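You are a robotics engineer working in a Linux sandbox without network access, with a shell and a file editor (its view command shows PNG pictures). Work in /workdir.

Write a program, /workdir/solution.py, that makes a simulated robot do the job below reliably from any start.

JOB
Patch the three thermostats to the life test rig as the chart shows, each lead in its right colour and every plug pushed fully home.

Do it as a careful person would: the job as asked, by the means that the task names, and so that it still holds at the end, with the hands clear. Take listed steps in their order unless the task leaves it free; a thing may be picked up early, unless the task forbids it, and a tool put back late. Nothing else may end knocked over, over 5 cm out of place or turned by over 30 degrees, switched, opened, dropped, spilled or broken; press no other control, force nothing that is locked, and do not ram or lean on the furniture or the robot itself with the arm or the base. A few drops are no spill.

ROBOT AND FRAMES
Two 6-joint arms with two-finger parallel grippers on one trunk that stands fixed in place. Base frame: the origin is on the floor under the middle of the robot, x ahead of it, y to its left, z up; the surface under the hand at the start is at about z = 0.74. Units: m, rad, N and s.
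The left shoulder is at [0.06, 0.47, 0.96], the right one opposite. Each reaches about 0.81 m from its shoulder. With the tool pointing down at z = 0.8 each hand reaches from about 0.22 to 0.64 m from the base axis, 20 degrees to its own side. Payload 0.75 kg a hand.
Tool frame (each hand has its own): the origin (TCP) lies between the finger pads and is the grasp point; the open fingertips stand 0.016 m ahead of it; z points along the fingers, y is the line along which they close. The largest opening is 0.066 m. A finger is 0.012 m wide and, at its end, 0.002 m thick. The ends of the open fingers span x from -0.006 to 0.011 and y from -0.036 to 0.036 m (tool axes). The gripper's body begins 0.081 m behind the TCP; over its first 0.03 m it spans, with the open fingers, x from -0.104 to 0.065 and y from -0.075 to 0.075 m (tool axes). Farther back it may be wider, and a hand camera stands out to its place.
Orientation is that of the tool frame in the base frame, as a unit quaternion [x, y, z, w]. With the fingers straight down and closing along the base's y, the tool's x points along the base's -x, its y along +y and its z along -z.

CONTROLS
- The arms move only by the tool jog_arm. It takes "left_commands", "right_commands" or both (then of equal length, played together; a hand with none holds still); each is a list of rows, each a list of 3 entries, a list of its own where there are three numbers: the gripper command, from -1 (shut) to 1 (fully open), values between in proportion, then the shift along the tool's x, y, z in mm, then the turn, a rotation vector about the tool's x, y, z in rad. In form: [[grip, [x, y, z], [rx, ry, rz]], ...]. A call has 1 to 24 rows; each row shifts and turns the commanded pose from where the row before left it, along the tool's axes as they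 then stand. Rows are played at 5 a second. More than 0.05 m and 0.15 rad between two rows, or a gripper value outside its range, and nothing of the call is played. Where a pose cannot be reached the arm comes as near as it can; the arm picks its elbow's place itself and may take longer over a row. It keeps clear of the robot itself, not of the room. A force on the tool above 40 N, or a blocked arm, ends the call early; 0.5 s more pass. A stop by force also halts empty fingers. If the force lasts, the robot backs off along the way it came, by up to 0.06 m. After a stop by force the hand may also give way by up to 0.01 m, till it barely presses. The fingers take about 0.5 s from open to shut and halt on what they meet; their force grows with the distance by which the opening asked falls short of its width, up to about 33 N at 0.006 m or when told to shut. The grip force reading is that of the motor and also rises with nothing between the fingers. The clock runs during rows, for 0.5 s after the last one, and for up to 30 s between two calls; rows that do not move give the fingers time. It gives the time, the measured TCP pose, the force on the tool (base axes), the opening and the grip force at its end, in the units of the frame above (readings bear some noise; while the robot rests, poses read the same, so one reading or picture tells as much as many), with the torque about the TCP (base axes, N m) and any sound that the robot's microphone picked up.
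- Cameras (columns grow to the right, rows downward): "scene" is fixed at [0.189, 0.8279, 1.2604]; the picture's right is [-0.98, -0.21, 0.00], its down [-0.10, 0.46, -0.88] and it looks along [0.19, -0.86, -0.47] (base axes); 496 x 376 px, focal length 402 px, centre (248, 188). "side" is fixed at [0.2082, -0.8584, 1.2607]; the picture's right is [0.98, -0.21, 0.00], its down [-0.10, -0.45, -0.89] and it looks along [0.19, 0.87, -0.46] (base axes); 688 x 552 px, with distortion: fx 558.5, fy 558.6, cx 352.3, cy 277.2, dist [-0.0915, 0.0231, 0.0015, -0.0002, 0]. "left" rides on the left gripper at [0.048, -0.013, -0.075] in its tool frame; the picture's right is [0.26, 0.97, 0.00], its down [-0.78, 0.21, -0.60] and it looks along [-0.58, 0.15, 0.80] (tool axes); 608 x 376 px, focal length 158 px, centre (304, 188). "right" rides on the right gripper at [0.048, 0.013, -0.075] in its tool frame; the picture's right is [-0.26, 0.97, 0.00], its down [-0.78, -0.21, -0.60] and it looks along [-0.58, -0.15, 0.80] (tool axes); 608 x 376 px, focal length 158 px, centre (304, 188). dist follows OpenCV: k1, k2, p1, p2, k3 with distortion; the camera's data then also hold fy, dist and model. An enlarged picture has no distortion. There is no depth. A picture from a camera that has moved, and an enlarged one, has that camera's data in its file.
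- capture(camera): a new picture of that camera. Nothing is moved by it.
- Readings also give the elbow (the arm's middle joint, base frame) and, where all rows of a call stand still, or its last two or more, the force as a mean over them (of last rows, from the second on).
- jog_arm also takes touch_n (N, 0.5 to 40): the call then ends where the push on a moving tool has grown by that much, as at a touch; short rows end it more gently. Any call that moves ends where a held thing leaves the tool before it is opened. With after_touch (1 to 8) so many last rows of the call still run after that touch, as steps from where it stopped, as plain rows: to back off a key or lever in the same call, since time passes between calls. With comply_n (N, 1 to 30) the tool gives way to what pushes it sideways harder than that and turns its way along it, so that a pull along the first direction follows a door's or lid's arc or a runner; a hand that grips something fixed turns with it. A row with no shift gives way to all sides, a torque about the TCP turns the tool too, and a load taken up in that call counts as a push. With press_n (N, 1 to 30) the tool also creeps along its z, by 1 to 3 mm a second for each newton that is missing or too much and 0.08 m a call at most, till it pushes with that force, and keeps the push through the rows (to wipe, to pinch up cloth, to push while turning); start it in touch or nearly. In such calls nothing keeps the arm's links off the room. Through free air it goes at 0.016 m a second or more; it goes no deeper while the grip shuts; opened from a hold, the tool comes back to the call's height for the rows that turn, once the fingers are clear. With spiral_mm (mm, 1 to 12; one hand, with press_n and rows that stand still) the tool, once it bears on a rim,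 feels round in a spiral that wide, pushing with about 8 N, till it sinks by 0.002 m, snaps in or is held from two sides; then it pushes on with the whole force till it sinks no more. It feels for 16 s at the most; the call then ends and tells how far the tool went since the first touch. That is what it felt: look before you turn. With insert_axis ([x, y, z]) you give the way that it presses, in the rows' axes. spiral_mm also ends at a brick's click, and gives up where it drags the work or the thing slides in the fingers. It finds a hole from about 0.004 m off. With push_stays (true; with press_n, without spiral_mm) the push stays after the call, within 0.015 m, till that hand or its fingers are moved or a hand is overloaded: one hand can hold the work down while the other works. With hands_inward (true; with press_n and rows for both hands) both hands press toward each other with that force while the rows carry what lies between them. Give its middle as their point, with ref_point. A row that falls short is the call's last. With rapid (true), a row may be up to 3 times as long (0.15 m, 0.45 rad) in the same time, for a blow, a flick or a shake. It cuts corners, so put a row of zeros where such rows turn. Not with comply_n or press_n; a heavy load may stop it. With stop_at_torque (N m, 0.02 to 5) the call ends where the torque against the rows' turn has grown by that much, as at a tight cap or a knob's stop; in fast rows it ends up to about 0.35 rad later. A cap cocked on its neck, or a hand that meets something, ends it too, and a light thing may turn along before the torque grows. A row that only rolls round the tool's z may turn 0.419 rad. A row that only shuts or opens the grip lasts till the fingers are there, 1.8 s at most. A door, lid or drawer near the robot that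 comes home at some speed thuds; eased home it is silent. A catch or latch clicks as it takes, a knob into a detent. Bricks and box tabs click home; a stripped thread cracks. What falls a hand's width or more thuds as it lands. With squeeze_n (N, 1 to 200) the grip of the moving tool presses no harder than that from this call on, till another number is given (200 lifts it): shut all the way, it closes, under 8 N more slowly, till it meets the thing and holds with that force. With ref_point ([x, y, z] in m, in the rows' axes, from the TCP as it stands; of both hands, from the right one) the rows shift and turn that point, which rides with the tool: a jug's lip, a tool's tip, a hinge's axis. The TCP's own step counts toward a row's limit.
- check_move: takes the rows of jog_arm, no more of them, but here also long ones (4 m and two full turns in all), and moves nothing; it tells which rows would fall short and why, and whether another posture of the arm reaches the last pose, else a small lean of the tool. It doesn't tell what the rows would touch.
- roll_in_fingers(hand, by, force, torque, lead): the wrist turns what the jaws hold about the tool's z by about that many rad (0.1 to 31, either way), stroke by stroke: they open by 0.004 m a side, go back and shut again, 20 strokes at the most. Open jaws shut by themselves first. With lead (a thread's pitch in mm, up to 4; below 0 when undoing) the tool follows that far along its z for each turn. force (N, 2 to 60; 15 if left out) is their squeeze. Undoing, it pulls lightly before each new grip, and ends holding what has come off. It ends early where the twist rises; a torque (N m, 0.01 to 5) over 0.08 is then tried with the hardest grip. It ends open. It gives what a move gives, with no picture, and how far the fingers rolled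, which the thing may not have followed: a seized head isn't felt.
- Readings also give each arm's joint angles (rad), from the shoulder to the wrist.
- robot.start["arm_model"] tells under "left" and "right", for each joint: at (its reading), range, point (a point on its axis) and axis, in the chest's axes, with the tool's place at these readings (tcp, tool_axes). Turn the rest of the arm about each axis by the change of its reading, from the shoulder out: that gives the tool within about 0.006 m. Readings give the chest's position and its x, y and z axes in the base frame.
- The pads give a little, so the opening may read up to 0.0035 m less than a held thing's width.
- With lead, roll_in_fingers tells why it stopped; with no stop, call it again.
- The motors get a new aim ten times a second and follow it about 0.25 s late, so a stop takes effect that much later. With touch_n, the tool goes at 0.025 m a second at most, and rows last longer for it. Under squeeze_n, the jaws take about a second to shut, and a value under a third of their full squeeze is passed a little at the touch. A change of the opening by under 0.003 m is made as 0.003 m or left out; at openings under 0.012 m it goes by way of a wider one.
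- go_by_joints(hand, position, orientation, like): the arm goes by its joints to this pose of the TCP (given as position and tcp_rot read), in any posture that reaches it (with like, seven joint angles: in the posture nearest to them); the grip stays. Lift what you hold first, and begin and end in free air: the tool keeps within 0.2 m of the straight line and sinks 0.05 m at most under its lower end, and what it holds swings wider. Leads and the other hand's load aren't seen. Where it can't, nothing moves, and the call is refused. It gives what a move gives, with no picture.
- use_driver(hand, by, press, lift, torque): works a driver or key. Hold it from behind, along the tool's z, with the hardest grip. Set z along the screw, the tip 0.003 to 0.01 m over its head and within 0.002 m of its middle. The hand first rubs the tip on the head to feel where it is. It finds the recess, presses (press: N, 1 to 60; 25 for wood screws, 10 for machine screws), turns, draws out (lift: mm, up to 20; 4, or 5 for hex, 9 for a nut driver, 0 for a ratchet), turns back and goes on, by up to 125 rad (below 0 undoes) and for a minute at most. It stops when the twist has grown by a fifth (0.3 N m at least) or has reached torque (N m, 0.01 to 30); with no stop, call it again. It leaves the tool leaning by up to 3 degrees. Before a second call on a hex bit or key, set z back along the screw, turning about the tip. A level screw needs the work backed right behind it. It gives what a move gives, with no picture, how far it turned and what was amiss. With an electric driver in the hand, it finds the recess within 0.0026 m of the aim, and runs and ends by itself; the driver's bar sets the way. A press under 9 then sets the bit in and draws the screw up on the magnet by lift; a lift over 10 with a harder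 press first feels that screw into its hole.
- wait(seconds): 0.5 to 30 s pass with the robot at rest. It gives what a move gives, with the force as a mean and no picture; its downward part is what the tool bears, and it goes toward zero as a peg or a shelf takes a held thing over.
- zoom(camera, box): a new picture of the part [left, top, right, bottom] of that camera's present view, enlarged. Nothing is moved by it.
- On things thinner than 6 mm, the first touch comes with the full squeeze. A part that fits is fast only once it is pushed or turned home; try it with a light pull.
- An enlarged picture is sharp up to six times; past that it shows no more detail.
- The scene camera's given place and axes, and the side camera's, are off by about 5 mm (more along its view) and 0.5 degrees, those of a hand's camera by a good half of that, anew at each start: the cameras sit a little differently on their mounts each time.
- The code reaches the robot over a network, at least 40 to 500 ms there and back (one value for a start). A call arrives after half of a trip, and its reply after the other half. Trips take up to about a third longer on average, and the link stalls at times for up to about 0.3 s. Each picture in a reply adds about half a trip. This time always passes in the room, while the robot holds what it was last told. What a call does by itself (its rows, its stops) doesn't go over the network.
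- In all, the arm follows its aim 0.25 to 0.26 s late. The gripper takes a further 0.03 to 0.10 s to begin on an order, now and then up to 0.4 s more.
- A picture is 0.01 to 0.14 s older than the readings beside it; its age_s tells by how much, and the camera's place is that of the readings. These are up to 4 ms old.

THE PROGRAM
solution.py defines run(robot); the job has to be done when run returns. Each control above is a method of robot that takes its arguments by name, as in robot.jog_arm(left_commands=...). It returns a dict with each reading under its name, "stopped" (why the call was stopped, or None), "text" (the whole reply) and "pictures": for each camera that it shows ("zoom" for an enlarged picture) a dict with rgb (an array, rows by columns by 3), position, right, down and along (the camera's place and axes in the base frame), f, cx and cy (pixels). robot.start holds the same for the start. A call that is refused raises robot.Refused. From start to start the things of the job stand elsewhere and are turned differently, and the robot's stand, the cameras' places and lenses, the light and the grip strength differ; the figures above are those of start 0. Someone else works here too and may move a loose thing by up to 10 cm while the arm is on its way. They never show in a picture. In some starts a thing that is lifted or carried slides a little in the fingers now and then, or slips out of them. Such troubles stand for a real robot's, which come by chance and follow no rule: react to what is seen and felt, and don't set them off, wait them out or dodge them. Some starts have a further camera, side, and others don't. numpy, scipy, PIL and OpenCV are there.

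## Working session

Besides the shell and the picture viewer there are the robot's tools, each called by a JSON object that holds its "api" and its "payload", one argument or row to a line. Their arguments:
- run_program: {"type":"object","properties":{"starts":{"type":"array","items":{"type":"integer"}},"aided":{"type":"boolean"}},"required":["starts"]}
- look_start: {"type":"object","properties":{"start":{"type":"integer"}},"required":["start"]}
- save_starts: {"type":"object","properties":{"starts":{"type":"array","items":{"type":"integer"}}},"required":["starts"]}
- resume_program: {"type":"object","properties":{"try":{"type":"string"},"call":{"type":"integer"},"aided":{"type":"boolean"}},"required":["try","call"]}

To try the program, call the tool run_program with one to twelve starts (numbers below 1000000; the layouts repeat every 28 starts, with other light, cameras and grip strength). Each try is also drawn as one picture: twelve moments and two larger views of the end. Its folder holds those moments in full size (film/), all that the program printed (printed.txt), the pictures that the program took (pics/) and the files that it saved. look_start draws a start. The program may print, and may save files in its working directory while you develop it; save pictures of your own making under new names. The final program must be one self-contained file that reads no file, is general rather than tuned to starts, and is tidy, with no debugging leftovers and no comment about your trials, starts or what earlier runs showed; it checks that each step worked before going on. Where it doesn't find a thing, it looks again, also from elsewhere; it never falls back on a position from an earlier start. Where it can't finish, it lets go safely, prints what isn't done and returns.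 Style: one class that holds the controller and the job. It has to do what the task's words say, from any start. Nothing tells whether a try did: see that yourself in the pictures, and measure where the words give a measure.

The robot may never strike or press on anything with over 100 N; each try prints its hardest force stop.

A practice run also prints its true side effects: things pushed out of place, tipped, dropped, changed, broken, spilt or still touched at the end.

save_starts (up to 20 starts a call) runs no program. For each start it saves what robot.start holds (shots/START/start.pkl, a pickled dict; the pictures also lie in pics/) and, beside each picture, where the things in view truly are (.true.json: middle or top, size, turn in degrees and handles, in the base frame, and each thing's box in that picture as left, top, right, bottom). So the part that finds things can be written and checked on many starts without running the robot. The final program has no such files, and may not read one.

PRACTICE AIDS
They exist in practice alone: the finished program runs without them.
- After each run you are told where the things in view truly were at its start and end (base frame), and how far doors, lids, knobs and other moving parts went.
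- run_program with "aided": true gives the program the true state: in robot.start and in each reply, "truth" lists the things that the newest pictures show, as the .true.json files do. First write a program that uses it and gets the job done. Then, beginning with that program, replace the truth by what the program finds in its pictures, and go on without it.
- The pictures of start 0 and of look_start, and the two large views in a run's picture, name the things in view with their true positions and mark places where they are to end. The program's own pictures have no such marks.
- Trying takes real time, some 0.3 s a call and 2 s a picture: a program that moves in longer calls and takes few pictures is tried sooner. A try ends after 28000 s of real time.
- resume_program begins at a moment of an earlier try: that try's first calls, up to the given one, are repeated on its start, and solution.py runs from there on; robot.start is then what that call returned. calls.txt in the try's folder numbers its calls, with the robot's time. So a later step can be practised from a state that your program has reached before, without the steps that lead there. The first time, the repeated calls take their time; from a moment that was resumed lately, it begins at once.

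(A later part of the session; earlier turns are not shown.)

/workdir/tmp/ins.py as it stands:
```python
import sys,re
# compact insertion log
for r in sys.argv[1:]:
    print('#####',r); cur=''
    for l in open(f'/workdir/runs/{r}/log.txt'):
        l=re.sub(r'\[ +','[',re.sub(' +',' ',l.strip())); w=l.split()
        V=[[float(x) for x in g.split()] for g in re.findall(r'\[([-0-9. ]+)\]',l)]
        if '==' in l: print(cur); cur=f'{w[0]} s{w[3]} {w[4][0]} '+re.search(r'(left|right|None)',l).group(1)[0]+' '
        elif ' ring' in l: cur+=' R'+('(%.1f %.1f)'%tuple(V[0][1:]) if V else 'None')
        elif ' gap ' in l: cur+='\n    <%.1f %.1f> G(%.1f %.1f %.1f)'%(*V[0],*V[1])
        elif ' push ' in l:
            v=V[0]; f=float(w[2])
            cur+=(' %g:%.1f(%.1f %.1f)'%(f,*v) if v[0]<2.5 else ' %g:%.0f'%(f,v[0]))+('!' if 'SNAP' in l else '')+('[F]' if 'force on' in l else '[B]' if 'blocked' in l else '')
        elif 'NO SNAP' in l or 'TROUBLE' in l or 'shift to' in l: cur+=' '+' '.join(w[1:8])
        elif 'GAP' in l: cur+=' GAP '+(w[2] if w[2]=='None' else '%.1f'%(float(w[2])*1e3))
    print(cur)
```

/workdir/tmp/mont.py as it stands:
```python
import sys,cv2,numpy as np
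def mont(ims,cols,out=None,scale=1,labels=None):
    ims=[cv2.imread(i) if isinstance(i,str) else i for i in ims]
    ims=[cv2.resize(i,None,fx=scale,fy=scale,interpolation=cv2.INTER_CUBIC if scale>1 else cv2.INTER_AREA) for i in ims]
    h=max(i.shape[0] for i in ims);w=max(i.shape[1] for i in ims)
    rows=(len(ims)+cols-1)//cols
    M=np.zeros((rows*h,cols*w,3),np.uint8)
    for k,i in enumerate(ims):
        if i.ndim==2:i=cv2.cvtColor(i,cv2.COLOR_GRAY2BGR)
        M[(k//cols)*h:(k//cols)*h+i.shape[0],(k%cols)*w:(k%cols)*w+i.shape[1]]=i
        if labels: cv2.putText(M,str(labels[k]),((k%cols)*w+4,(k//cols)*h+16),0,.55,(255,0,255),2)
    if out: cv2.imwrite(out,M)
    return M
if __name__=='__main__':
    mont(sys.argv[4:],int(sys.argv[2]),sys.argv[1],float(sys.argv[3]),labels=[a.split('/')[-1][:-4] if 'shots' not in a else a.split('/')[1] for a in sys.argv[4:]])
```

View /workdir/tmp/a.png

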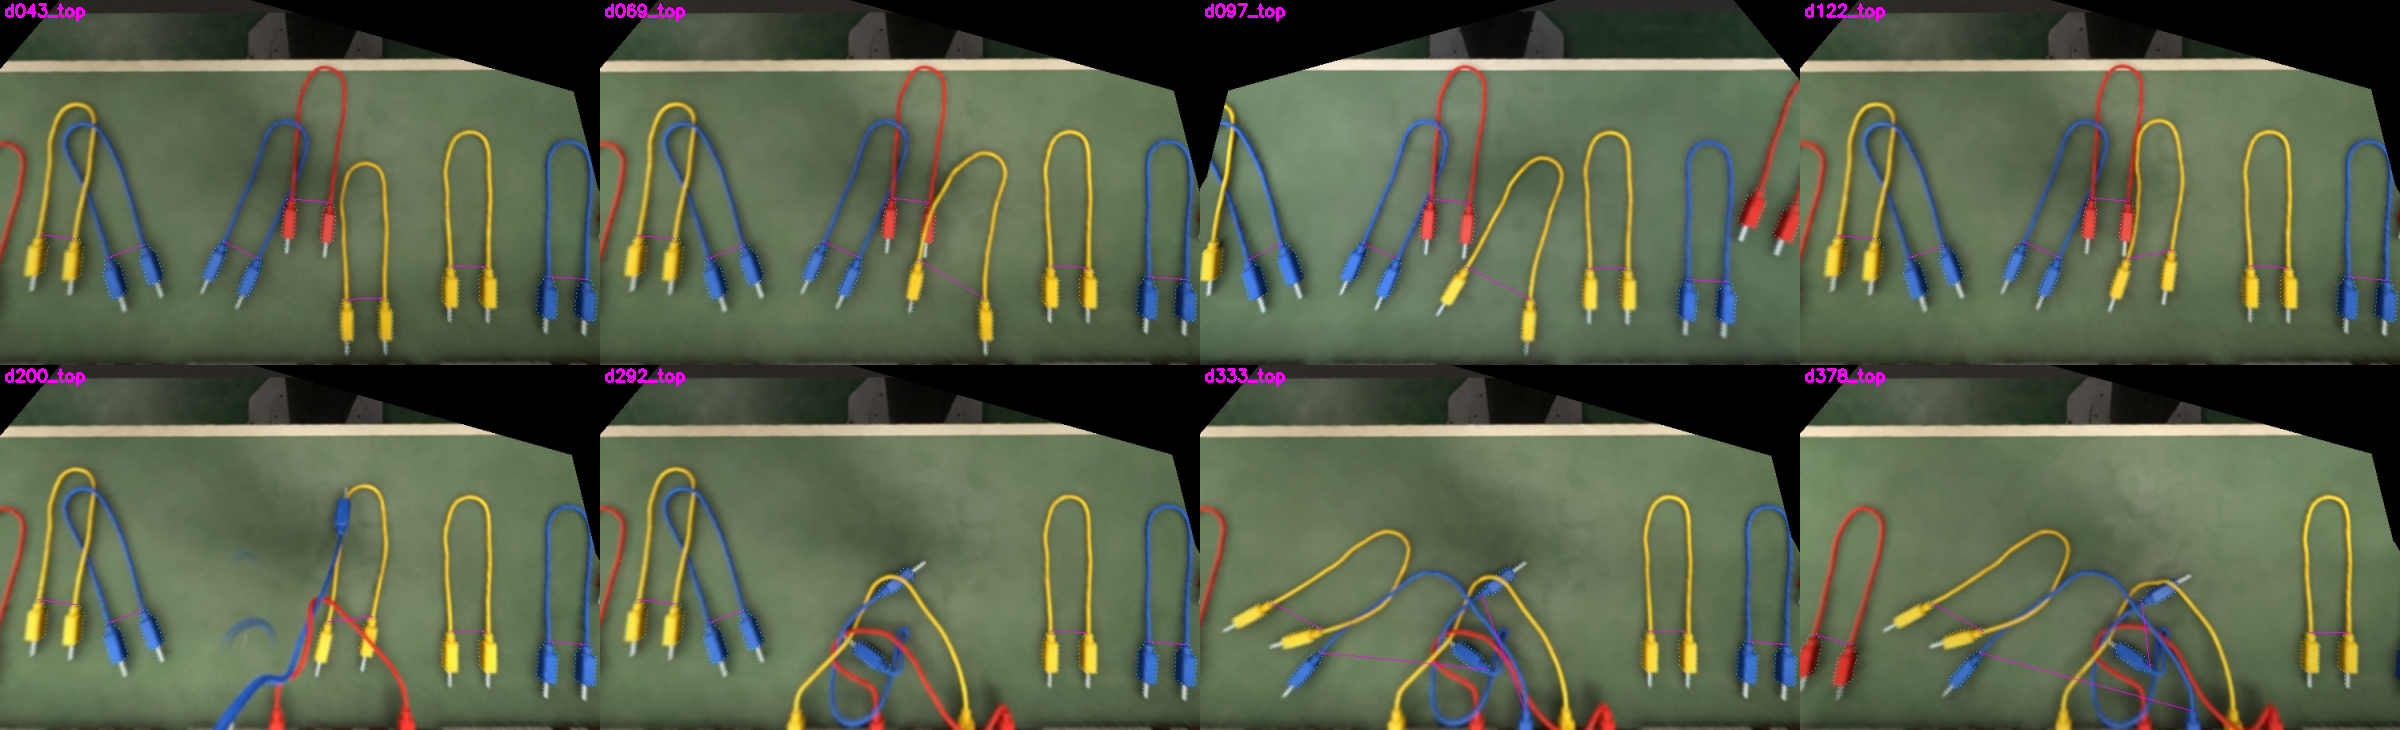

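```bash
cd /workdir; sed -n '/^122/,/^201/p' runs/018_start13/log.txt | grep -v push | cut -c1-170; ls runs/018_start13/film runs/018_start13/d1[2-9]*.jpg | tr '\n' ' '; python3 - <<'EOF'
import cv2, numpy as np
a=[cv2.resize(cv2.imread(f'/workdir/runs/018_start13/d{n}_top.jpg')[50:450,200:550],None,fx=2,fy=2,interpolation=cv2.INTER_CUBIC) for n in ('122','161','200')]
cv2.imwrite('/workdir/tmp/a.png',np.hstack(a))
EOF
```

```text
122 checkpoint 122
122 scan b468/237 b464/197 y455/140 y454/102 y438/17 r389/-24 y445/-34 r386/-61 b442/-105 b427/-140 b432/-193 b444/-228 y427/-277 y423/-315
122 == socket 6 red [389.11 -23.58 746.00] -6 left pitch=16 roll=0 back=0.018 0
125 near [389.86 -24.07 748.44] [ 1.45  0.13 -4.63] 0.81
129 near [389.91 -24.30 747.87] [ 0.10  0.01 -4.71] 0.76
132 touch 2.8 [ 0.36 -2.10  3.56]
133 opening 0.0109 roll 1
135 held [-16.78   0.64  20.48] [ 0.05 -1.75 -0.00] 0.81
135 riding 0
136 carry miss 3.9 [-0.3, 1.5, -5.5]
137 carry miss 0.9 [7.1, -8.1, -2.2]
138 carry miss 4.4 [2.2, -1.4, 3.6]
140 held [-16.65   0.54  20.69] [-0.02 -1.32 -0.01] 0.86
140 ring [ 0.00 -0.10  0.04] 0.76 white
141   gap [0.00 0.00] [-4.63  0.35 -2.27] [ 3.91 11.80  4.88  1.72  1.46  4.42]
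154 seat [511.91  45.40 777.64] [-1.31  0.77  0.38] 0.94
154 GAP 0.0003747090261999447
161 checkpoint 161
161 scan b468/236 b464/197 y456/139 y454/101 y439/17 y445/-29 r393/-65 b443/-106 b424/-141 b432/-193 b445/-229 y427/-277 y423/-314
161 == socket 9 red [393.33 -65.28 746.00] -26 right pitch=16 roll=0 back=0.018 0
163 near [393.58 -66.38 747.68] [ -0.06   0.03 -28.55] 0.90
167 near [394.08 -66.88 746.98] [ -0.38  -0.82 -28.39] 0.83
171 touch 1.7 [-0.59  0.81  1.69]
172 opening 0.0112 roll -0
174 held [-20.65   0.32  19.51] [ 0.07 -1.67 -0.00] 0.61
174 riding 0
175 carry miss 1.5 [0.1, 0.5, -6.1]
176 carry miss 4.6 [-9.1, -7.9, 2.6]
177 carry miss 3.0 [-0.5, 0.7, 3.6]
179 held [-20.34   0.44  18.94] [ 0.28 -1.39 -0.01] 0.59
179 ring [-0.00  0.02  0.40] 0.74 red
180   gap [0.00 0.00] [-2.99  0.85 -0.63] [ 4.07 14.57  4.50  2.20  1.49  5.59]
194 seat [511.91 -70.05 777.78] [ 0.36  0.45 -0.54] 0.78
194 GAP 0.0006063470466664947
200 checkpoint 200
200 scan b468/236 b464/197 y454/139 y454/101 y439/17 y443/-29 b431/-193 b444/-228 y427/-277 y422/-314
200 == socket 11 yellow [443.43 -28.98 746.00] -14 right pitch=16 roll=0 back=0.018 0
202 near [443.95 -28.84 748.24] [ -0.26  -0.68 -12.15] 0.89
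206 near [443.63 -32.76 747.80] [ -6.85   0.18 -11.25] 0.40
211 touch 2.2 [-0.37 -0.23  3.93]
212 opening 0.0109 roll -0
214 held [-19.23   0.37  19.57] [-0.09 -0.72 -0.00] 0.56
214 riding 0
215 carry miss 1.6 [0.6, 0.0, -4.3]
216 carry miss 3.4 [7.2, 8.7, -3.6]
217 carry miss 5.2 [0.0, 0.9, 3.5]
219 held [-19.98   0.20  20.43] [-0.20 -1.96 -0.01] 0.61
219 ring [ 0.00 -0.11  0.39] 0.83 yellow
220   gap [0.00 0.00] [-4.05  1.07 -0.37] [ 3.89 15.91  5.23  2.10  1.52  5.35]
223 MISS
225   gap [0.00 1.00] [-3.78  1.48 -1.72] [ 6.01 14.53  6.40  2.18  1.62  5.65]
240 seat [ 512.28 -142.03  777.84] [1.00 0.57 0.04] 0.77
240 GAP 0.0003707763990678173
246 checkpoint 246
246 scan b466/236 b464/197 y454/139 y454/101 y459/35 b349/-52? b431/-92? b431/-193 b444/-228 y427/-277 y423/-315
246 == socket 7 yellow [458.70  35.37 746.00] 26 left pitch=22 roll=0 back=0.018 0
249 near [457.51  33.58 748.32] [-0.43  0.30 26.90] 0.86
253 near [458.63  35.03 747.29] [ 5.69 -0.00 27.97] 0.72
256 touch 0.1 [-0.06 -2.75  1.33]
257 opening 0.0109 roll -0
259 held [-17.50   0.46  19.89] [ 0.30 -3.23  0.01] 0.76
259 riding 0
260 carry miss 7.3 [-0.3, -0.2, -6.0]
261 carry miss 3.1 [9.6, -13.1, -5.7]
262 carry miss 2.3 [-4.5, 6.0, 2.3]
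264 held [-17.53   0.43  19.97] [ 0.39 -3.13  0.01] 0.77
264 ring [-0.00  0.03 -0.11] 0.64 white
265   gap [0.00 0.00] [-4.81 -1.81 -0.86] [ 3.75 12.43  4.50  1.68  1.22  4.95]
268 MISS
270   gap [0.00 1.00] [-3.88 -0.20 -0.61] [ 4.83 15.38 10.26  1.50  1.44  5.03]
285 seat [511.78   9.03 777.59] [-10.63  -0.01   0.05] 0.80
285 GAP 0.0005739177341333259
292 checkpoint 292
292 scan b467/236 b464/197 y455/140 y454/101 b357/-39? b432/-91? b431/-193 b444/-228 y426/-277 y422/-314
292 == socket 8 blue [ 430.85 -192.85  746.00] 20 right pitch=10 roll=0 back=0.018 0
294 near [ 431.60 -191.38  747.61] [-1.20 -1.46 21.19] 0.92
298 near [ 431.64 -191.98  747.38] [-0.51 -0.74 21.09] 0.79
302 touch -1.1 [0.54 0.46 1.72]
303 opening 0.0109 roll -1
305 held [-16.71   0.65  15.86] [ 0.08 -0.65  0.02] 0.73
305 riding 0
306 carry miss 3.0 [1.9, 0.3, -5.3]
307 carry miss 2.0 [-9.4, -10.8, 0.5]
308 carry miss 0.6 [1.5, 0.6, 3.6]
310 held [-16.30   0.81  15.23] [ 0.06 -0.17  0.04] 0.74
310 ring [-0.00  0.35  0.84] 0.67 white
311   gap [0.00 0.00] [-4.18 -0.00 -0.73] [4.13 9.04 6.72 2.39 1.20 5.45]
314 MISS
316   gap [0.00 1.00] [-1.93  0.49  1.62] [ 3.69 10.61  4.50  2.04  1.20  5.05]
327 seat [511.52 -25.58 778.24] [ 9.23 -0.83  0.54] 0.81
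327 GAP 0.0009027153735205499
333 checkpoint 333
333 scan b468/236 b464/197 y454/139 y454/101 b357/-37? b432/-92? b467/-254? y426/-262 y407/-309
333 == socket 10 blue [356.68 -36.83 746.00] 126 right pitch=16 roll=0 back=0.018 0
335 near [356.22 -36.26 747.88] [ -1.05   1.07 125.40] 0.85
339 near [357.29 -36.02 747.46] [ -0.24  -1.34 125.62] 0.73
343 touch 3.6 [2.42 2.15 5.34]
344 opening 0.0126 roll 0
346 held [-14.11   0.07  21.07] [-0.37  0.19 -0.05] 0.75
346 riding 5
346 TROUBLE another cable lies on the plug
356 checkpoint 356
356 scan r388/293? r375/258? b470/236 b468/197 y457/139 y455/100 b365/-36 b432/-95 b469/-256 y427/-263? y400/-311?~
356 == socket 10 blue [365.46 -35.77 746.00] 124 right pitch=16 roll=0 back=0.018 0
359 near [363.45 -33.80 746.97] [ -3.59   4.09 121.99] 0.77
363 near [364.18 -34.19 747.34] [ -5.75   0.65 121.87] 0.78
366 touch 2.0 [0.47 0.83 4.85]
367 opening 0.0123 roll 2
369 held [-13.92   0.29  20.53] [-0.04  0.46 -0.09] 0.78
369 riding 6
369 TROUBLE another cable lies on the plug
378 checkpoint 378
378 scan y456/138 y456/101 b368/-34? b432/-90? b467/-254? y426/-262 y407/-309 r467/-367 r456/-404~
378 == socket 10 blue [ 467.04 -253.92  746.00] -40 right pitch=16 roll=0 back=0.018 0
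380 near [ 468.32 -254.86  747.61] [  0.43  -1.26 -41.73] 0.93
384 near [ 468.17 -254.87  747.58] [ -0.30  -0.38 -41.91] 0.75
388 touch -1.6 [1.38 1.66 2.30]
389 opening 0.0109 roll 1
391 held [-17.99   0.41  19.90] [ 0.05 -1.48 -0.01] 0.61
391 riding 0
392 carry miss 0.7 [0.0, -0.7, -5.6]
393 carry miss 4.1 [-7.7, -8.4, 0.9]
394 carry miss 1.9 [2.7, 1.1, 3.4]
396 held [-19.55   0.29  18.74] [ 0.21 -7.36 -0.01] 0.52
396 ring [-0.00  0.08  0.55] 0.79 blue
397   gap [0.00 0.00] [-4.44  2.06 -1.73] [ 6.15 13.76  5.35  1.54  1.42  4.25]
398 MISS
400   gap [0.00 1.00] [-3.50  0.06 -1.25] [ 5.92 15.60  8.65  1.50  1.84  4.10]
417 held [-11.67   0.78  17.94] [ 0.05 -1.76 -0.04] 0.55
417 NO SNAP [5.39 0.95 1.24]
432 seat [ 512.15 -106.05  777.91] [-0.02  0.57 -0.19] 0.71
432 GAP 0.00042955385616070033
runs/018_start13/d122_top.jpg runs/018_start13/d125_near.jpg runs/018_start13/d129_near.jpg runs/018_start13/d135_held.jpg runs/018_start13/d140_held.jpg runs/018_start13/d154_seat.jpg runs/018_start13/d161_top.jpg runs/018_start13/d163_near.jpg runs/018_start13/d167_near.jpg runs/018_start13/d174_held.jpg runs/018_start13/d179_held.jpg runs/018_start13/d194_seat.jpg  runs/018_start13/film: 00_0s.png 01_36s.png 02_63s.png 03_99s.png 04_130s.png 05_184s.png 06_231s.png 07_320s.png 08_404s.png 09_563s.png 10_661s.png 11_736s.png 
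```

View /workdir/tmp/a.png

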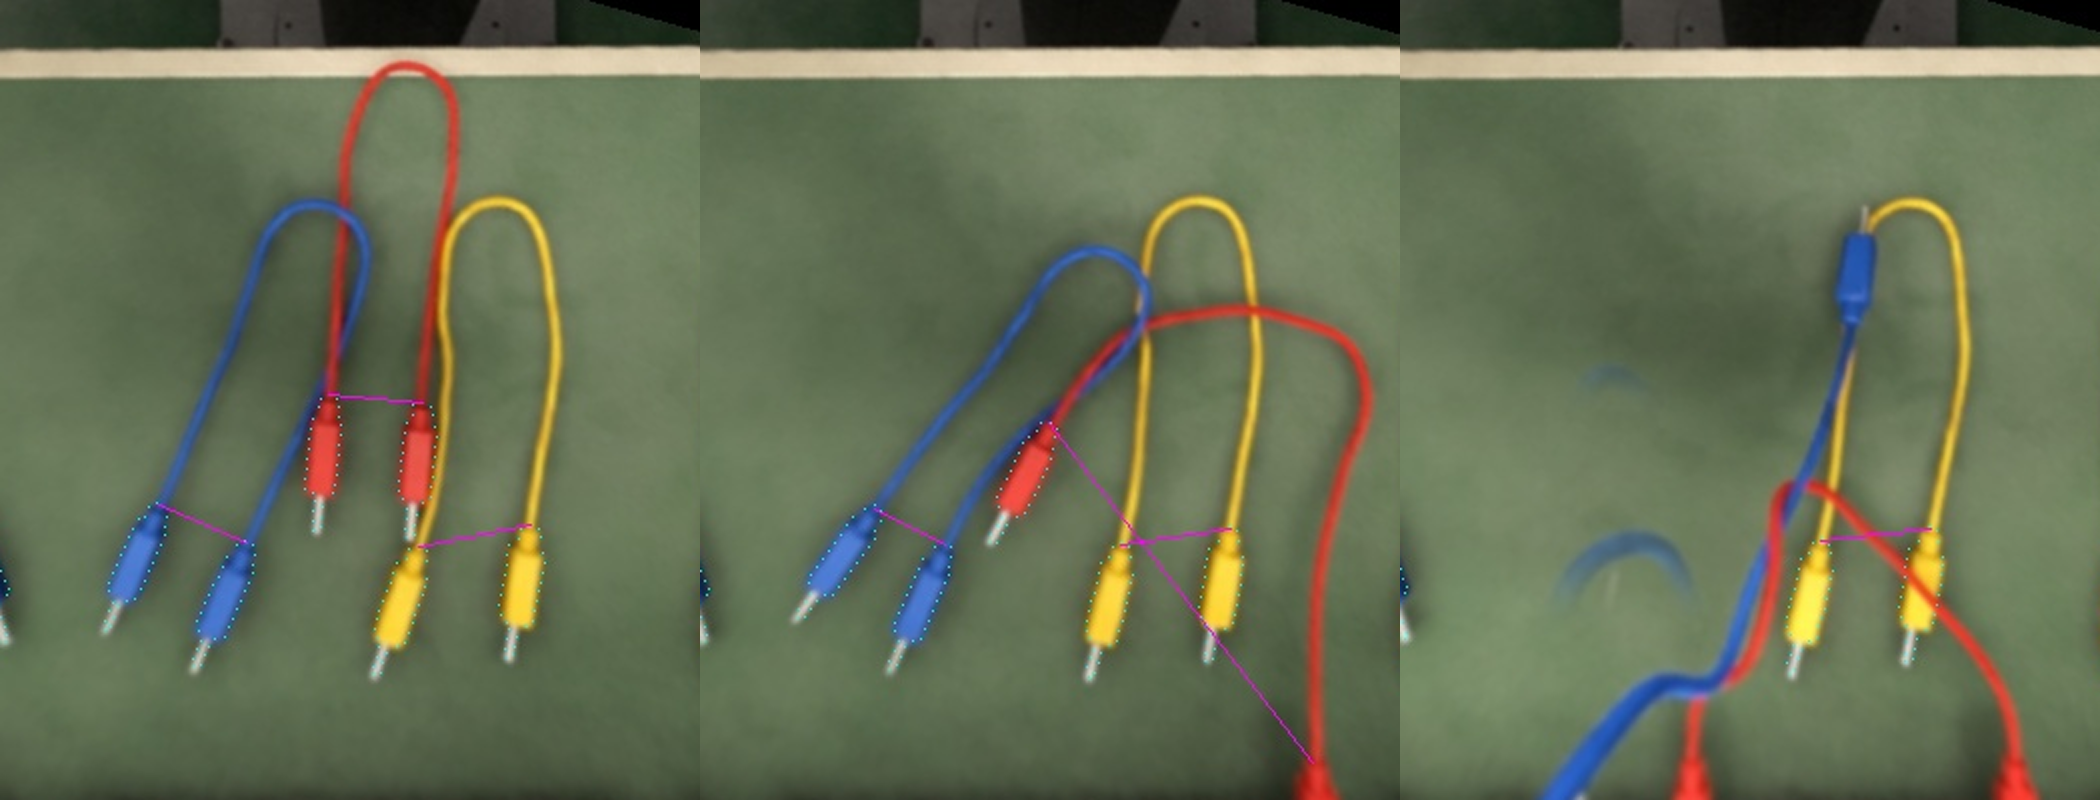

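```bash
cd /workdir; sed -n '170,200p' runs/018_start13/calls.txt | cut -c1-60 | awk 'NR%3==0' ; python3 tmp/mont.py tmp/a.png 3 1.0 runs/018_start13/d{167_near,174_held,179_held,194_seat,202_near,206_near}.jpg
```

```text
172 294.3 s jog_arm
175 298.6 s jog_arm
178 304.2 s jog_arm
181 308.4 s jog_arm
184 312.9 s jog_arm
187 317.2 s jog_arm
190 322.1 s jog_arm
193 327.0 s jog_arm
196 330.8 s zoom
199 335.8 s jog_arm
```

View /workdir/tmp/a.png

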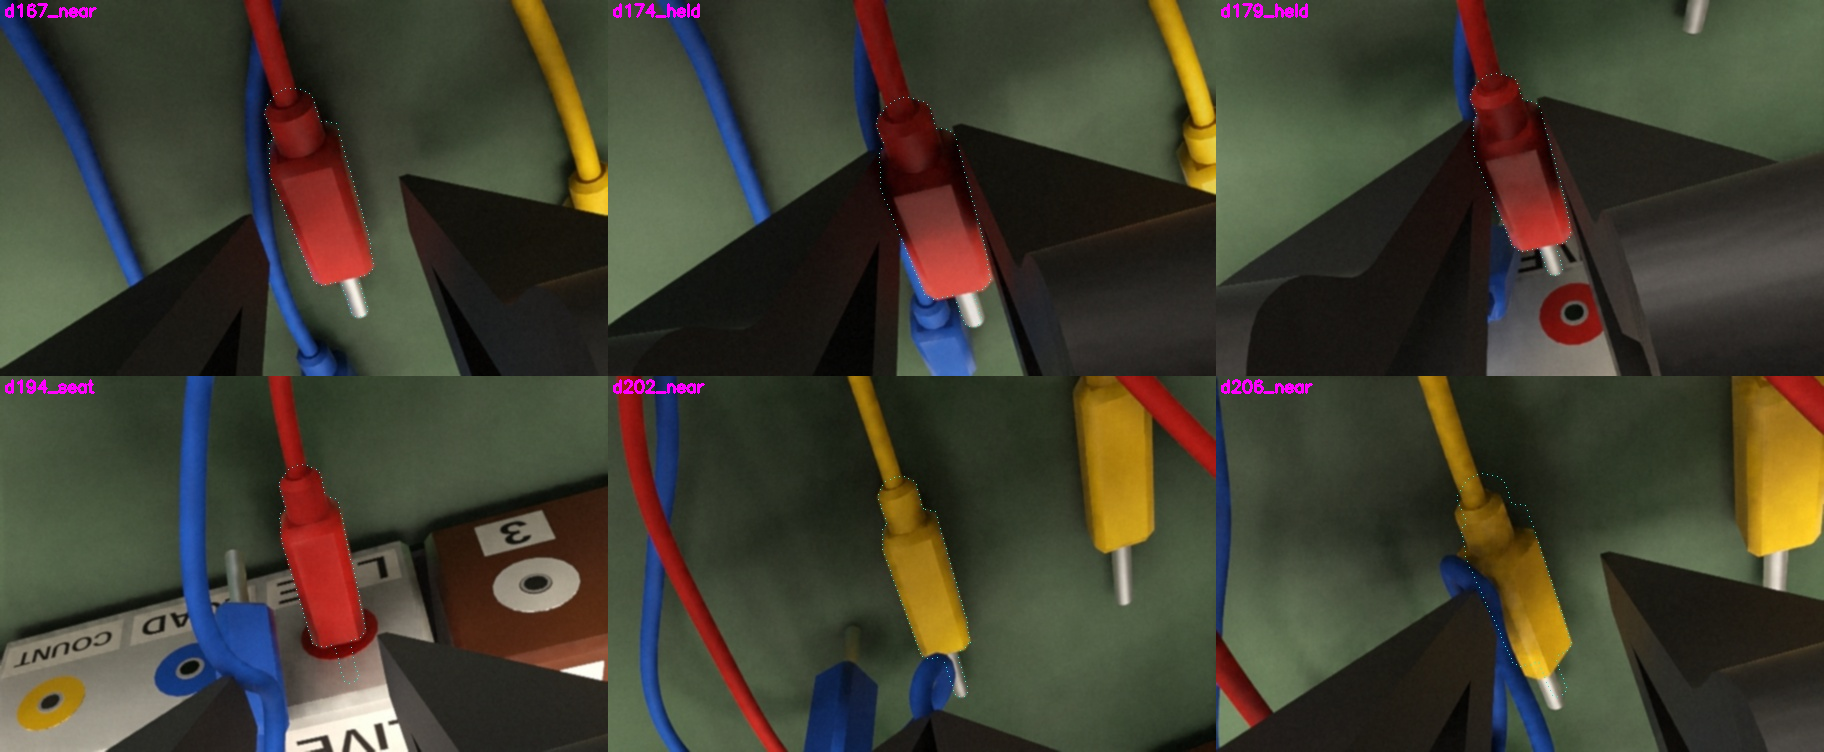

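```bash
cd /workdir; sed -n '/^216/,$p' runs/018_start2/log.txt | grep -v push | cut -c1-150 | head -32; python3 - <<'EOF'
import cv2, numpy as np, glob
d='/workdir/runs/018_start2/'
a=[cv2.resize(cv2.imread(d+f'd{n}_top.jpg')[120:450,200:550],(608,573),interpolation=cv2.INTER_CUBIC) for n in ('216','258','302')]
fs=[f for f in sorted(glob.glob(d+'d*_near.jpg')+glob.glob(d+'d*_held.jpg')) if 216<int(f[-12:-9])<285]; print([f[-12:] for f in fs])
b=[cv2.imread(f) for f in fs][:6]
cv2.imwrite('/workdir/tmp/a.png',np.vstack([np.hstack(a),np.hstack(b[:3]),np.hstack(b[3:6])]))
EOF
```

```text
216 checkpoint 216
216 scan b485/215 b473/179 y484/131 y490/94 r403/-37 r400/-76 b478/-195 b489/-231~ y388/-287 y375/-322
216 == socket 6 red [402.86 -37.32 746.00] -2 left pitch=16 roll=0 back=0.018 0
219 near [401.95 -37.35 744.61] [ 0.36  0.79 -2.90] 0.80
223 near [403.78 -43.70 743.93] [ 0.76  0.66 -3.47] 0.62
227 touch 9.4 [10.88  4.02 12.95]
227 TROUBLE a finger stands on something beside the plug
233 checkpoint 233
233 scan r447/297? b482/217 b471/181 y483/132 y488/94 r405/-44 r399/-75 b476/-194 b488/-230
233 == socket 6 red [405.44 -43.55 746.00] -6 left pitch=16 roll=0 back=0.018 0
235 near [405.36 -43.43 744.82] [-0.43  0.55 -3.98] 0.84
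239 near [405.97 -43.40 743.81] [-0.31 -0.23 -4.00] 0.83
245 touch -2.0 [-3.08  0.94  1.63]
246 opening 0.0107 roll -0
248 held [-20.01  -0.49  21.43] [ 0.02 -1.71 -0.00] 0.23
248 TROUBLE the plug does not sit well in the fingers
258 checkpoint 258
258 scan b471/180? y481/130 y490/94 r403/-34 r401/-75 b478/-196 b489/-231 y387/-287 y376/-322 r493/-383?
258 == socket 6 red [403.35 -34.47 746.00] 0 left pitch=16 roll=0 back=0.018 0
261 near [404.80 -34.23 744.25] [-0.26  0.63 -3.23] 0.79
265 near [408.84 -37.09 743.86] [ 1.26 -0.31 -4.13] 0.23
265 TROUBLE the plug is not where it was
272 checkpoint 272
272 scan b484/216 b471/181 y485/132 y490/94 r407/-42 r401/-76 b477/-195 b489/-230 y388/-288 y375/-321
272 == socket 6 red [407.36 -41.82 746.00] -2 left pitch=16 roll=0 back=0.018 0
275 near [406.93 -41.54 744.49] [ 0.66  1.22 -3.91] 0.83
279 near [409.95 -48.70 744.02] [ 1.56  0.11 -3.82] 0.51
283 touch 10.2 [ 5.52 -0.28 12.84]
283 TROUBLE a finger stands on something beside the plug
289 checkpoint 289
289 scan r446/297? b484/216 b471/181 y483/132 y489/94 r413/-59~ r402/-80 b477/-194 b487/-230
289 == socket 6 red [413.02 -59.08 746.00] -12 left pitch=22 roll=0 back=0.018 0
['219_near.jpg', '223_near.jpg', '235_near.jpg', '239_near.jpg', '248_held.jpg', '261_near.jpg', '265_near.jpg', '275_near.jpg', '279_near.jpg']
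```

View /workdir/tmp/a.png

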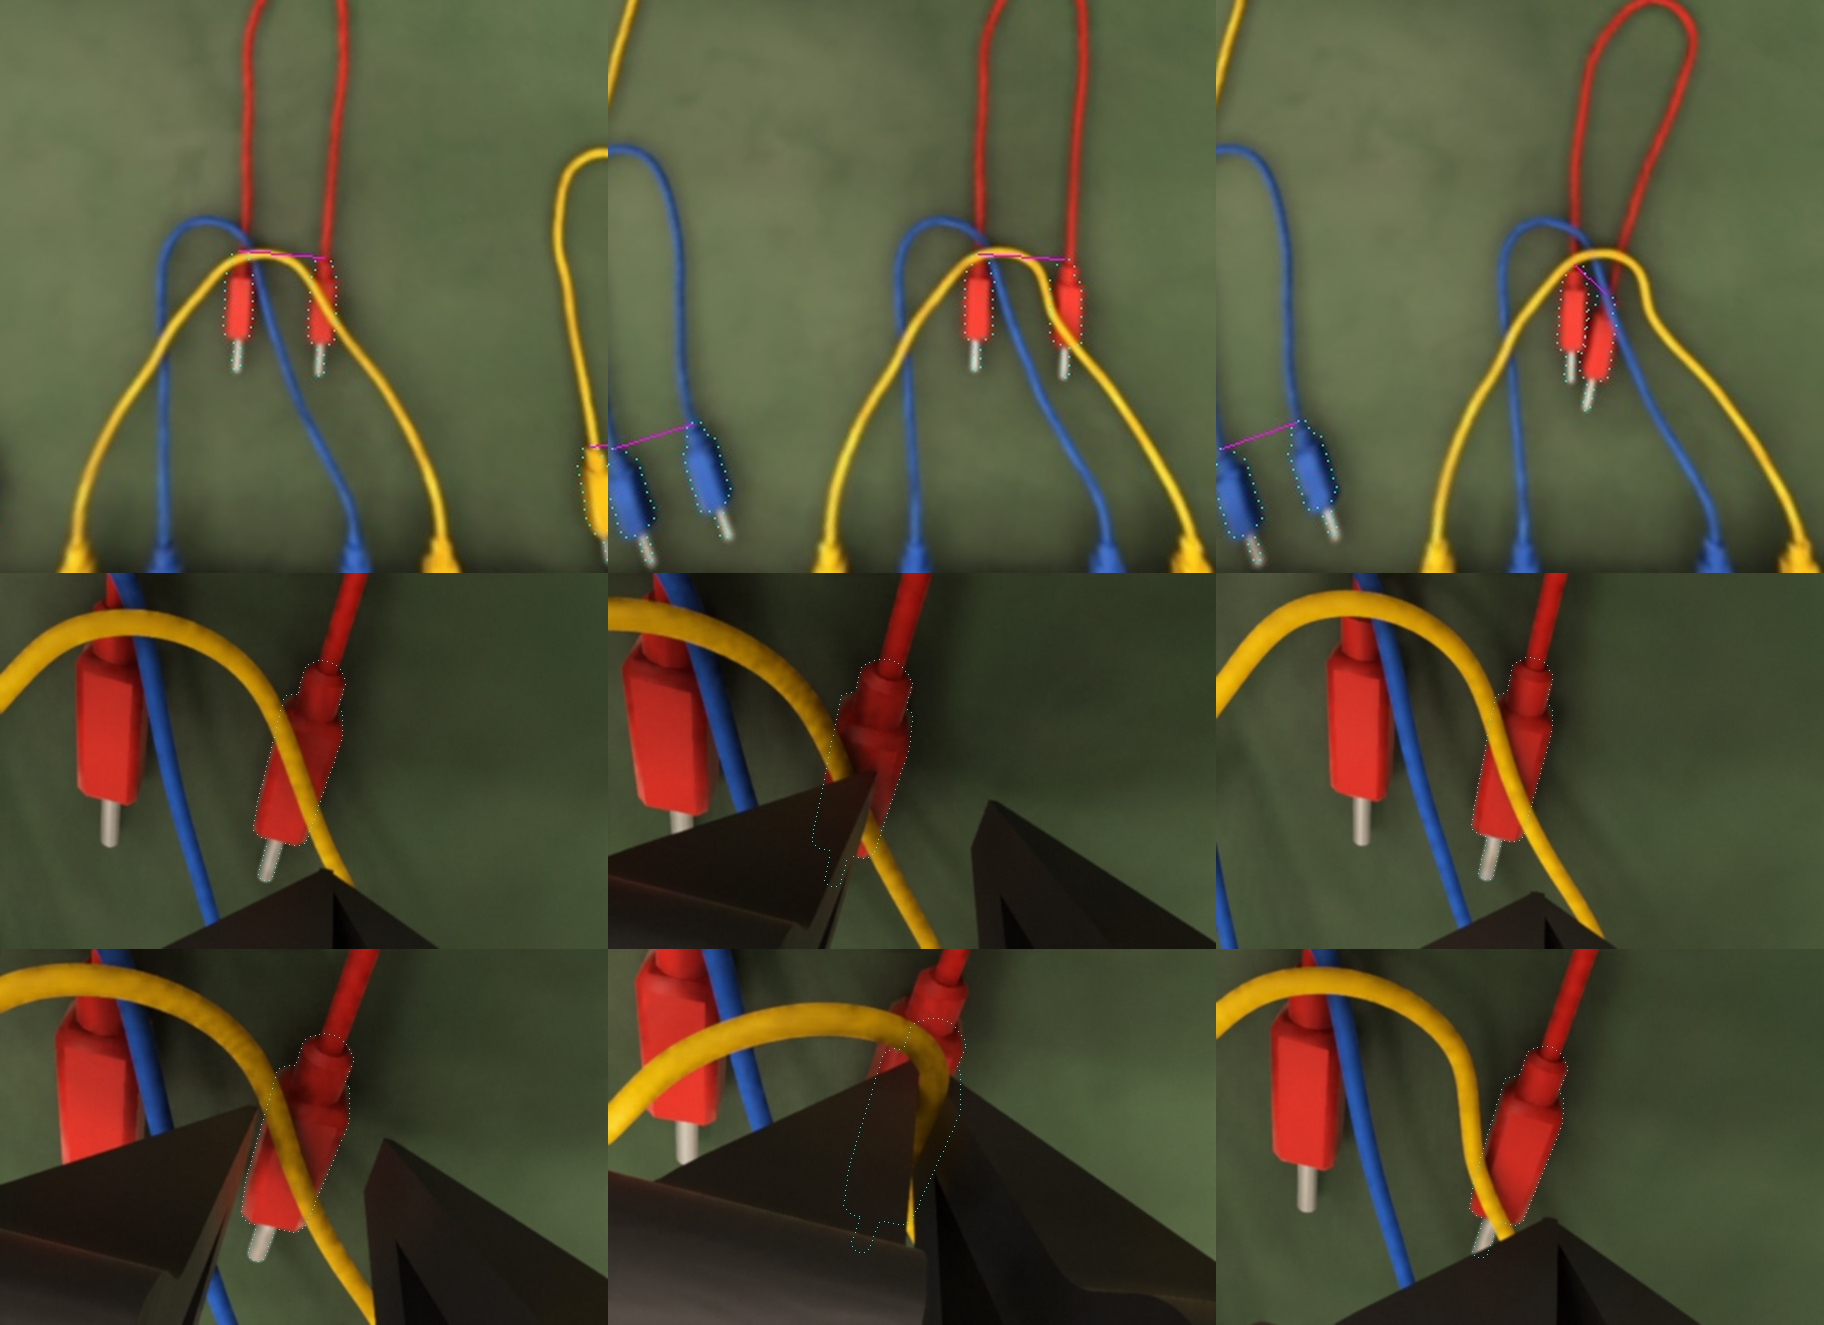

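```bash
cd /workdir; for r in 018_start26 018_start13 018_start17 018_start8 018_start21; do echo "## $r"; grep -B4 TROUBLE runs/$r/log.txt | grep -v push | cut -c1-130 | tail -12; done; python3 tmp/ins.py 018_start21 | grep -B1 "NO SNAP"
```

```text
## 018_start26
 54 opening 0.0107 roll 0
 56 held [-14.05  -1.09  22.88] [-0.37 -1.15 -0.01] 0.80
 56 riding 0
 57 carry miss 14.3 [2.5, -2.5, -6.0]
 58 TROUBLE the lead has caught on something
## 018_start13
--
343 touch 3.6 [2.42 2.15 5.34]
344 opening 0.0126 roll 0
346 held [-14.11   0.07  21.07] [-0.37  0.19 -0.05] 0.75
346 riding 5
346 TROUBLE another cable lies on the plug
--
366 touch 2.0 [0.47 0.83 4.85]
367 opening 0.0123 roll 2
369 held [-13.92   0.29  20.53] [-0.04  0.46 -0.09] 0.78
369 riding 6
369 TROUBLE another cable lies on the plug
## 018_start17
195 scan b375/274 b380/237 y398/187 y406/154 r433/-32~ b402/-64 b416/-97 b405/-146 y487/-152 b415/-184 y499/-189
195 == socket 9 red [432.91 -32.43 746.00] -46 right pitch=10 roll=0 back=0.018 0
198 near [433.74 -32.40 747.86] [ -0.17  -0.26 -43.67] 0.82
202 near [431.32 -36.51 746.16] [-11.81   3.61 -39.42] 0.20
202 TROUBLE the plug is not where it was
## 018_start8
228 seat [563.97  -8.70 778.19] [-15.27  -0.03   0.69] 0.64
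228 GAP -0.0004657216269651517
234 checkpoint 234
234 scan b462/316 b477/281 y548/247 y432/234 y527/216 y435/194 b508/-109 b515/-146 y525/-219 y509/-254~
234 TROUBLE no lead of the right colour is to be seen
## 018_start21
198 seat [ 559.93 -156.55  776.70] [-0.86  0.35  0.08] 0.73
198 GAP -0.00021730760903897794
204 checkpoint 204
204 scan b488/184 b487/145 y422/84 y516/67 y424/46 y541/38 b505/-240 b486/-274 y432/-316 y425/-353
204 TROUBLE no lead of the right colour is to be seen
--
210 == socket 11 yellow [540.77  37.60 746.00] 30 right pitch=28 roll=0 back=0.018 0
212 near [540.61  38.47 747.64] [ 0.44 -0.27 31.84] 0.90
216 near [542.05  38.38 746.44] [-4.31 -2.10 31.09] 0.67
219 touch 9.1 [ 0.95  2.03 10.38]
219 TROUBLE a finger stands on something beside the plug
225 s11 y r  R(-0.0 0.1)
    <0.0 0.0> G(-3.6 0.6 -0.3) 0:0.4(-1.5 0.6) 3.5:4 3.5:8 3.5:10 10:11 14:12 18:12 22:13 26:13 30:15 30:19 30:24 NO SNAP [11.63 -0.40 2.37] 10:12 14:12 18:12 22:18 22:18 26:19 NO SNAP [11.51 -1.70 0.54] 10:12 14:12 18:12 22:12 26:12 30:12 NO SNAP [11.42 -3.07 -0.37] GAP 4.3
```

```bash
cd /workdir; sed -n '/^225/,/GAP/p' runs/018_start21/log.txt | cut -c1-150 | sed 's/  */ /g'; sed -n '/^ 43/,/^ 58/p' runs/018_start26/log.txt | cut -c1-150 | sed 's/  */ /g'; python3 tmp/mont.py tmp/a.png 3 1.0 $(ls runs/018_start21/d2[3-8]*_{held,seat}.jpg | sort | head -6)
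```

```text
225 checkpoint 225
225 scan y422/85 y517/67 y425/47 y539/40 b505/-239 b486/-273 y432/-316 y425/-353 r526/-421 r515/-456~
225 == socket 11 yellow [539.48 39.85 746.00] 34 right pitch=28 roll=0 back=0.018 0
227 near [540.60 38.38 747.55] [ 0.62 0.15 31.81] 0.90
231 near [541.06 38.53 747.20] [-1.09 -0.55 31.56] 0.75
235 touch 5.9 [0.08 2.78 7.17]
236 opening 0.0109 roll 1
238 held [-12.48 -0.17 25.01] [-0.03 -1.52 -0.02] 0.84
238 riding 0
239 carry miss 10.8 [14.2, 17.2, -3.6]
240 carry miss 3.9 [9.2, 7.2, -3.4]
241 carry miss 1.5 [2.1, 0.5, 3.9]
243 held [-12.39 -0.29 25.94] [ 0.02 -0.40 -0.02] 0.74
243 ring [ 0.00 -0.04 0.05] 0.62 yellow
244 gap [0.00 0.00] [-3.58 0.63 -0.26] [ 4.12 11.53 4.68 1.73 2.41 5.84]
245 push 0.0 [ 0.43 -1.54 0.60] [-9.10 -5.40 3.40] [0.13, -0.07, -0.02] [-0.11 0.05 -0.21] 
246 push 3.5 [ 4.25 -0.29 0.70] [-11.10 -5.80 1.80] [0.08, 0.02, 0.01] [-0.22 0.18 0.37] 
247 push 3.5 [ 7.96 -0.11 0.61] [-11.90 -5.60 2.40] [0.09, 0.08, 0.05] [-0.28 0.31 0.25] 
248 push 3.5 [10.35 -0.02 0.48] [-13.60 -5.40 1.90] [0.06, -0.05, 0.01] [-0.42 0.06 0.33] 
249 push 10.0 [11.38 -0.59 1.25] [-13.30 -1.00 -6.30] [0.18, 0.45, 0.01] [0.00 0.00 0.00] 
250 push 14.0 [12.18 -0.76 1.80] [-16.80 1.80 -5.40] [-0.3, 0.48, -0.09] [0.00 0.00 0.00] 
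251 push 18.0 [12.28 -0.86 1.70] [-18.80 2.00 -5.60] [-0.26, 0.61, -0.13] [0.00 0.00 0.00] 
252 push 22.0 [12.54 -1.05 1.79] [-24.00 3.00 -2.60] [-0.26, 0.89, -0.19] [0.00 0.00 0.00] 
253 push 26.0 [12.69 -1.23 1.77] [-28.70 0.90 -3.00] [-0.2, 0.92, -0.18] [0.00 0.00 0.00] 
254 push 30.0 [14.88 -1.18 3.25] [-33.50 -1.10 -3.20] [-0.24, 0.84, -0.29] [0.00 0.00 0.00] 
255 push 30.0 [18.88 -0.90 5.54] [-33.80 -2.30 -5.90] [-0.16, 0.6, -0.25] [0.00 0.00 0.00] 
256 push 30.0 [23.69 -0.64 8.21] [-30.60 -0.20 -5.10] [-0.16, 0.75, -0.26] [0.00 0.00 0.00] 
258 held [ 0.79 -0.30 24.18] [-0.26 2.41 -0.00] 0.57
258 NO SNAP [11.63 -0.40 2.37]
259 push 10.0 [11.56 -0.47 2.32] [-19.60 -4.00 -6.20] [0.06, 0.16, 0.03] [0.00 0.00 0.00] 
260 push 14.0 [11.83 -0.74 2.29] [-19.90 -1.00 -2.60] [0.18, 0.43, 0.01] [0.00 0.00 0.00] 
261 push 18.0 [11.99 -0.91 2.35] [-21.80 0.20 -1.90] [-0.23, 0.71, -0.22] [0.00 0.00 0.00] 
262 push 22.0 [17.87 -0.83 7.04] [0.80 0.10 0.90] [0.06, 0.04, 0.07] [0.00 0.00 0.00] stopped in row 2 (right hand): the held thing left the tool;
263 push 22.0 [18.46 -1.49 7.01] [-21.20 6.10 1.70] [-0.28, 0.69, -0.37] [0.00 0.00 0.00] 
264 push 26.0 [18.68 -1.58 7.03] [-26.70 5.70 3.90] [-0.47, 0.87, -0.44] [0.00 0.00 0.00] 
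266 held [ 8.96 -1.42 24.82] [-0.44 6.11 0.03] 0.57
266 NO SNAP [11.51 -1.70 0.54]
267 push 10.0 [11.65 -1.95 0.99] [-18.40 -0.40 0.50] [-0.11, 0.44, -0.37] [0.00 0.00 0.00] 
268 push 14.0 [11.72 -2.04 0.93] [-19.90 0.80 0.80] [-0.03, 0.53, -0.13] [0.00 0.00 0.00] 
269 push 18.0 [11.77 -2.18 0.98] [-29.50 -5.50 0.60] [0.11, 0.37, -0.03] [0.00 0.00 0.00] 
270 push 22.0 [12.02 -2.33 0.89] [-30.50 0.20 3.90] [-0.03, 0.67, -0.25] [0.00 0.00 0.00] 
271 push 26.0 [12.04 -2.48 0.98] [-33.90 0.70 2.10] [-0.15, 0.79, -0.28] [0.00 0.00 0.00] 
272 push 30.0 [12.13 -2.55 0.95] [-35.90 0.70 1.90] [-0.33, 0.89, -0.45] [0.00 0.00 0.00] 
274 held [ 9.58 -2.46 24.92] [-0.41 8.78 0.06] 0.59
274 NO SNAP [11.42 -3.07 -0.37]
277 seat [ 555.46 -193.00 776.86] [3.66 1.32 1.69] 0.74
277 GAP 0.004299846240126378
 43 checkpoint 043
 43 scan b529/233 b552/201 y468/138 y456/102 y458/43 y459/5 r486/-44 r483/-81 b506/-119 b513/-156 b475/-198 b488/-235 y525/-295 y505/-327
 43 == socket 6 red [485.65 -43.85 746.00] -10 left pitch=28 roll=0 back=0.018 0
 46 near [486.01 -43.82 745.08] [ 0.27 -0.50 -8.84] 0.92
 50 near [486.97 -43.87 744.19] [-0.68 -1.30 -9.11] 0.88
 53 touch 2.2 [ 0.29 -0.91 2.20]
 54 opening 0.0107 roll 0
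 56 held [-14.05 -1.09 22.88] [-0.37 -1.15 -0.01] 0.80
 56 riding 0
 57 carry miss 14.3 [2.5, -2.5, -6.0]
 58 TROUBLE the lead has caught on something
```

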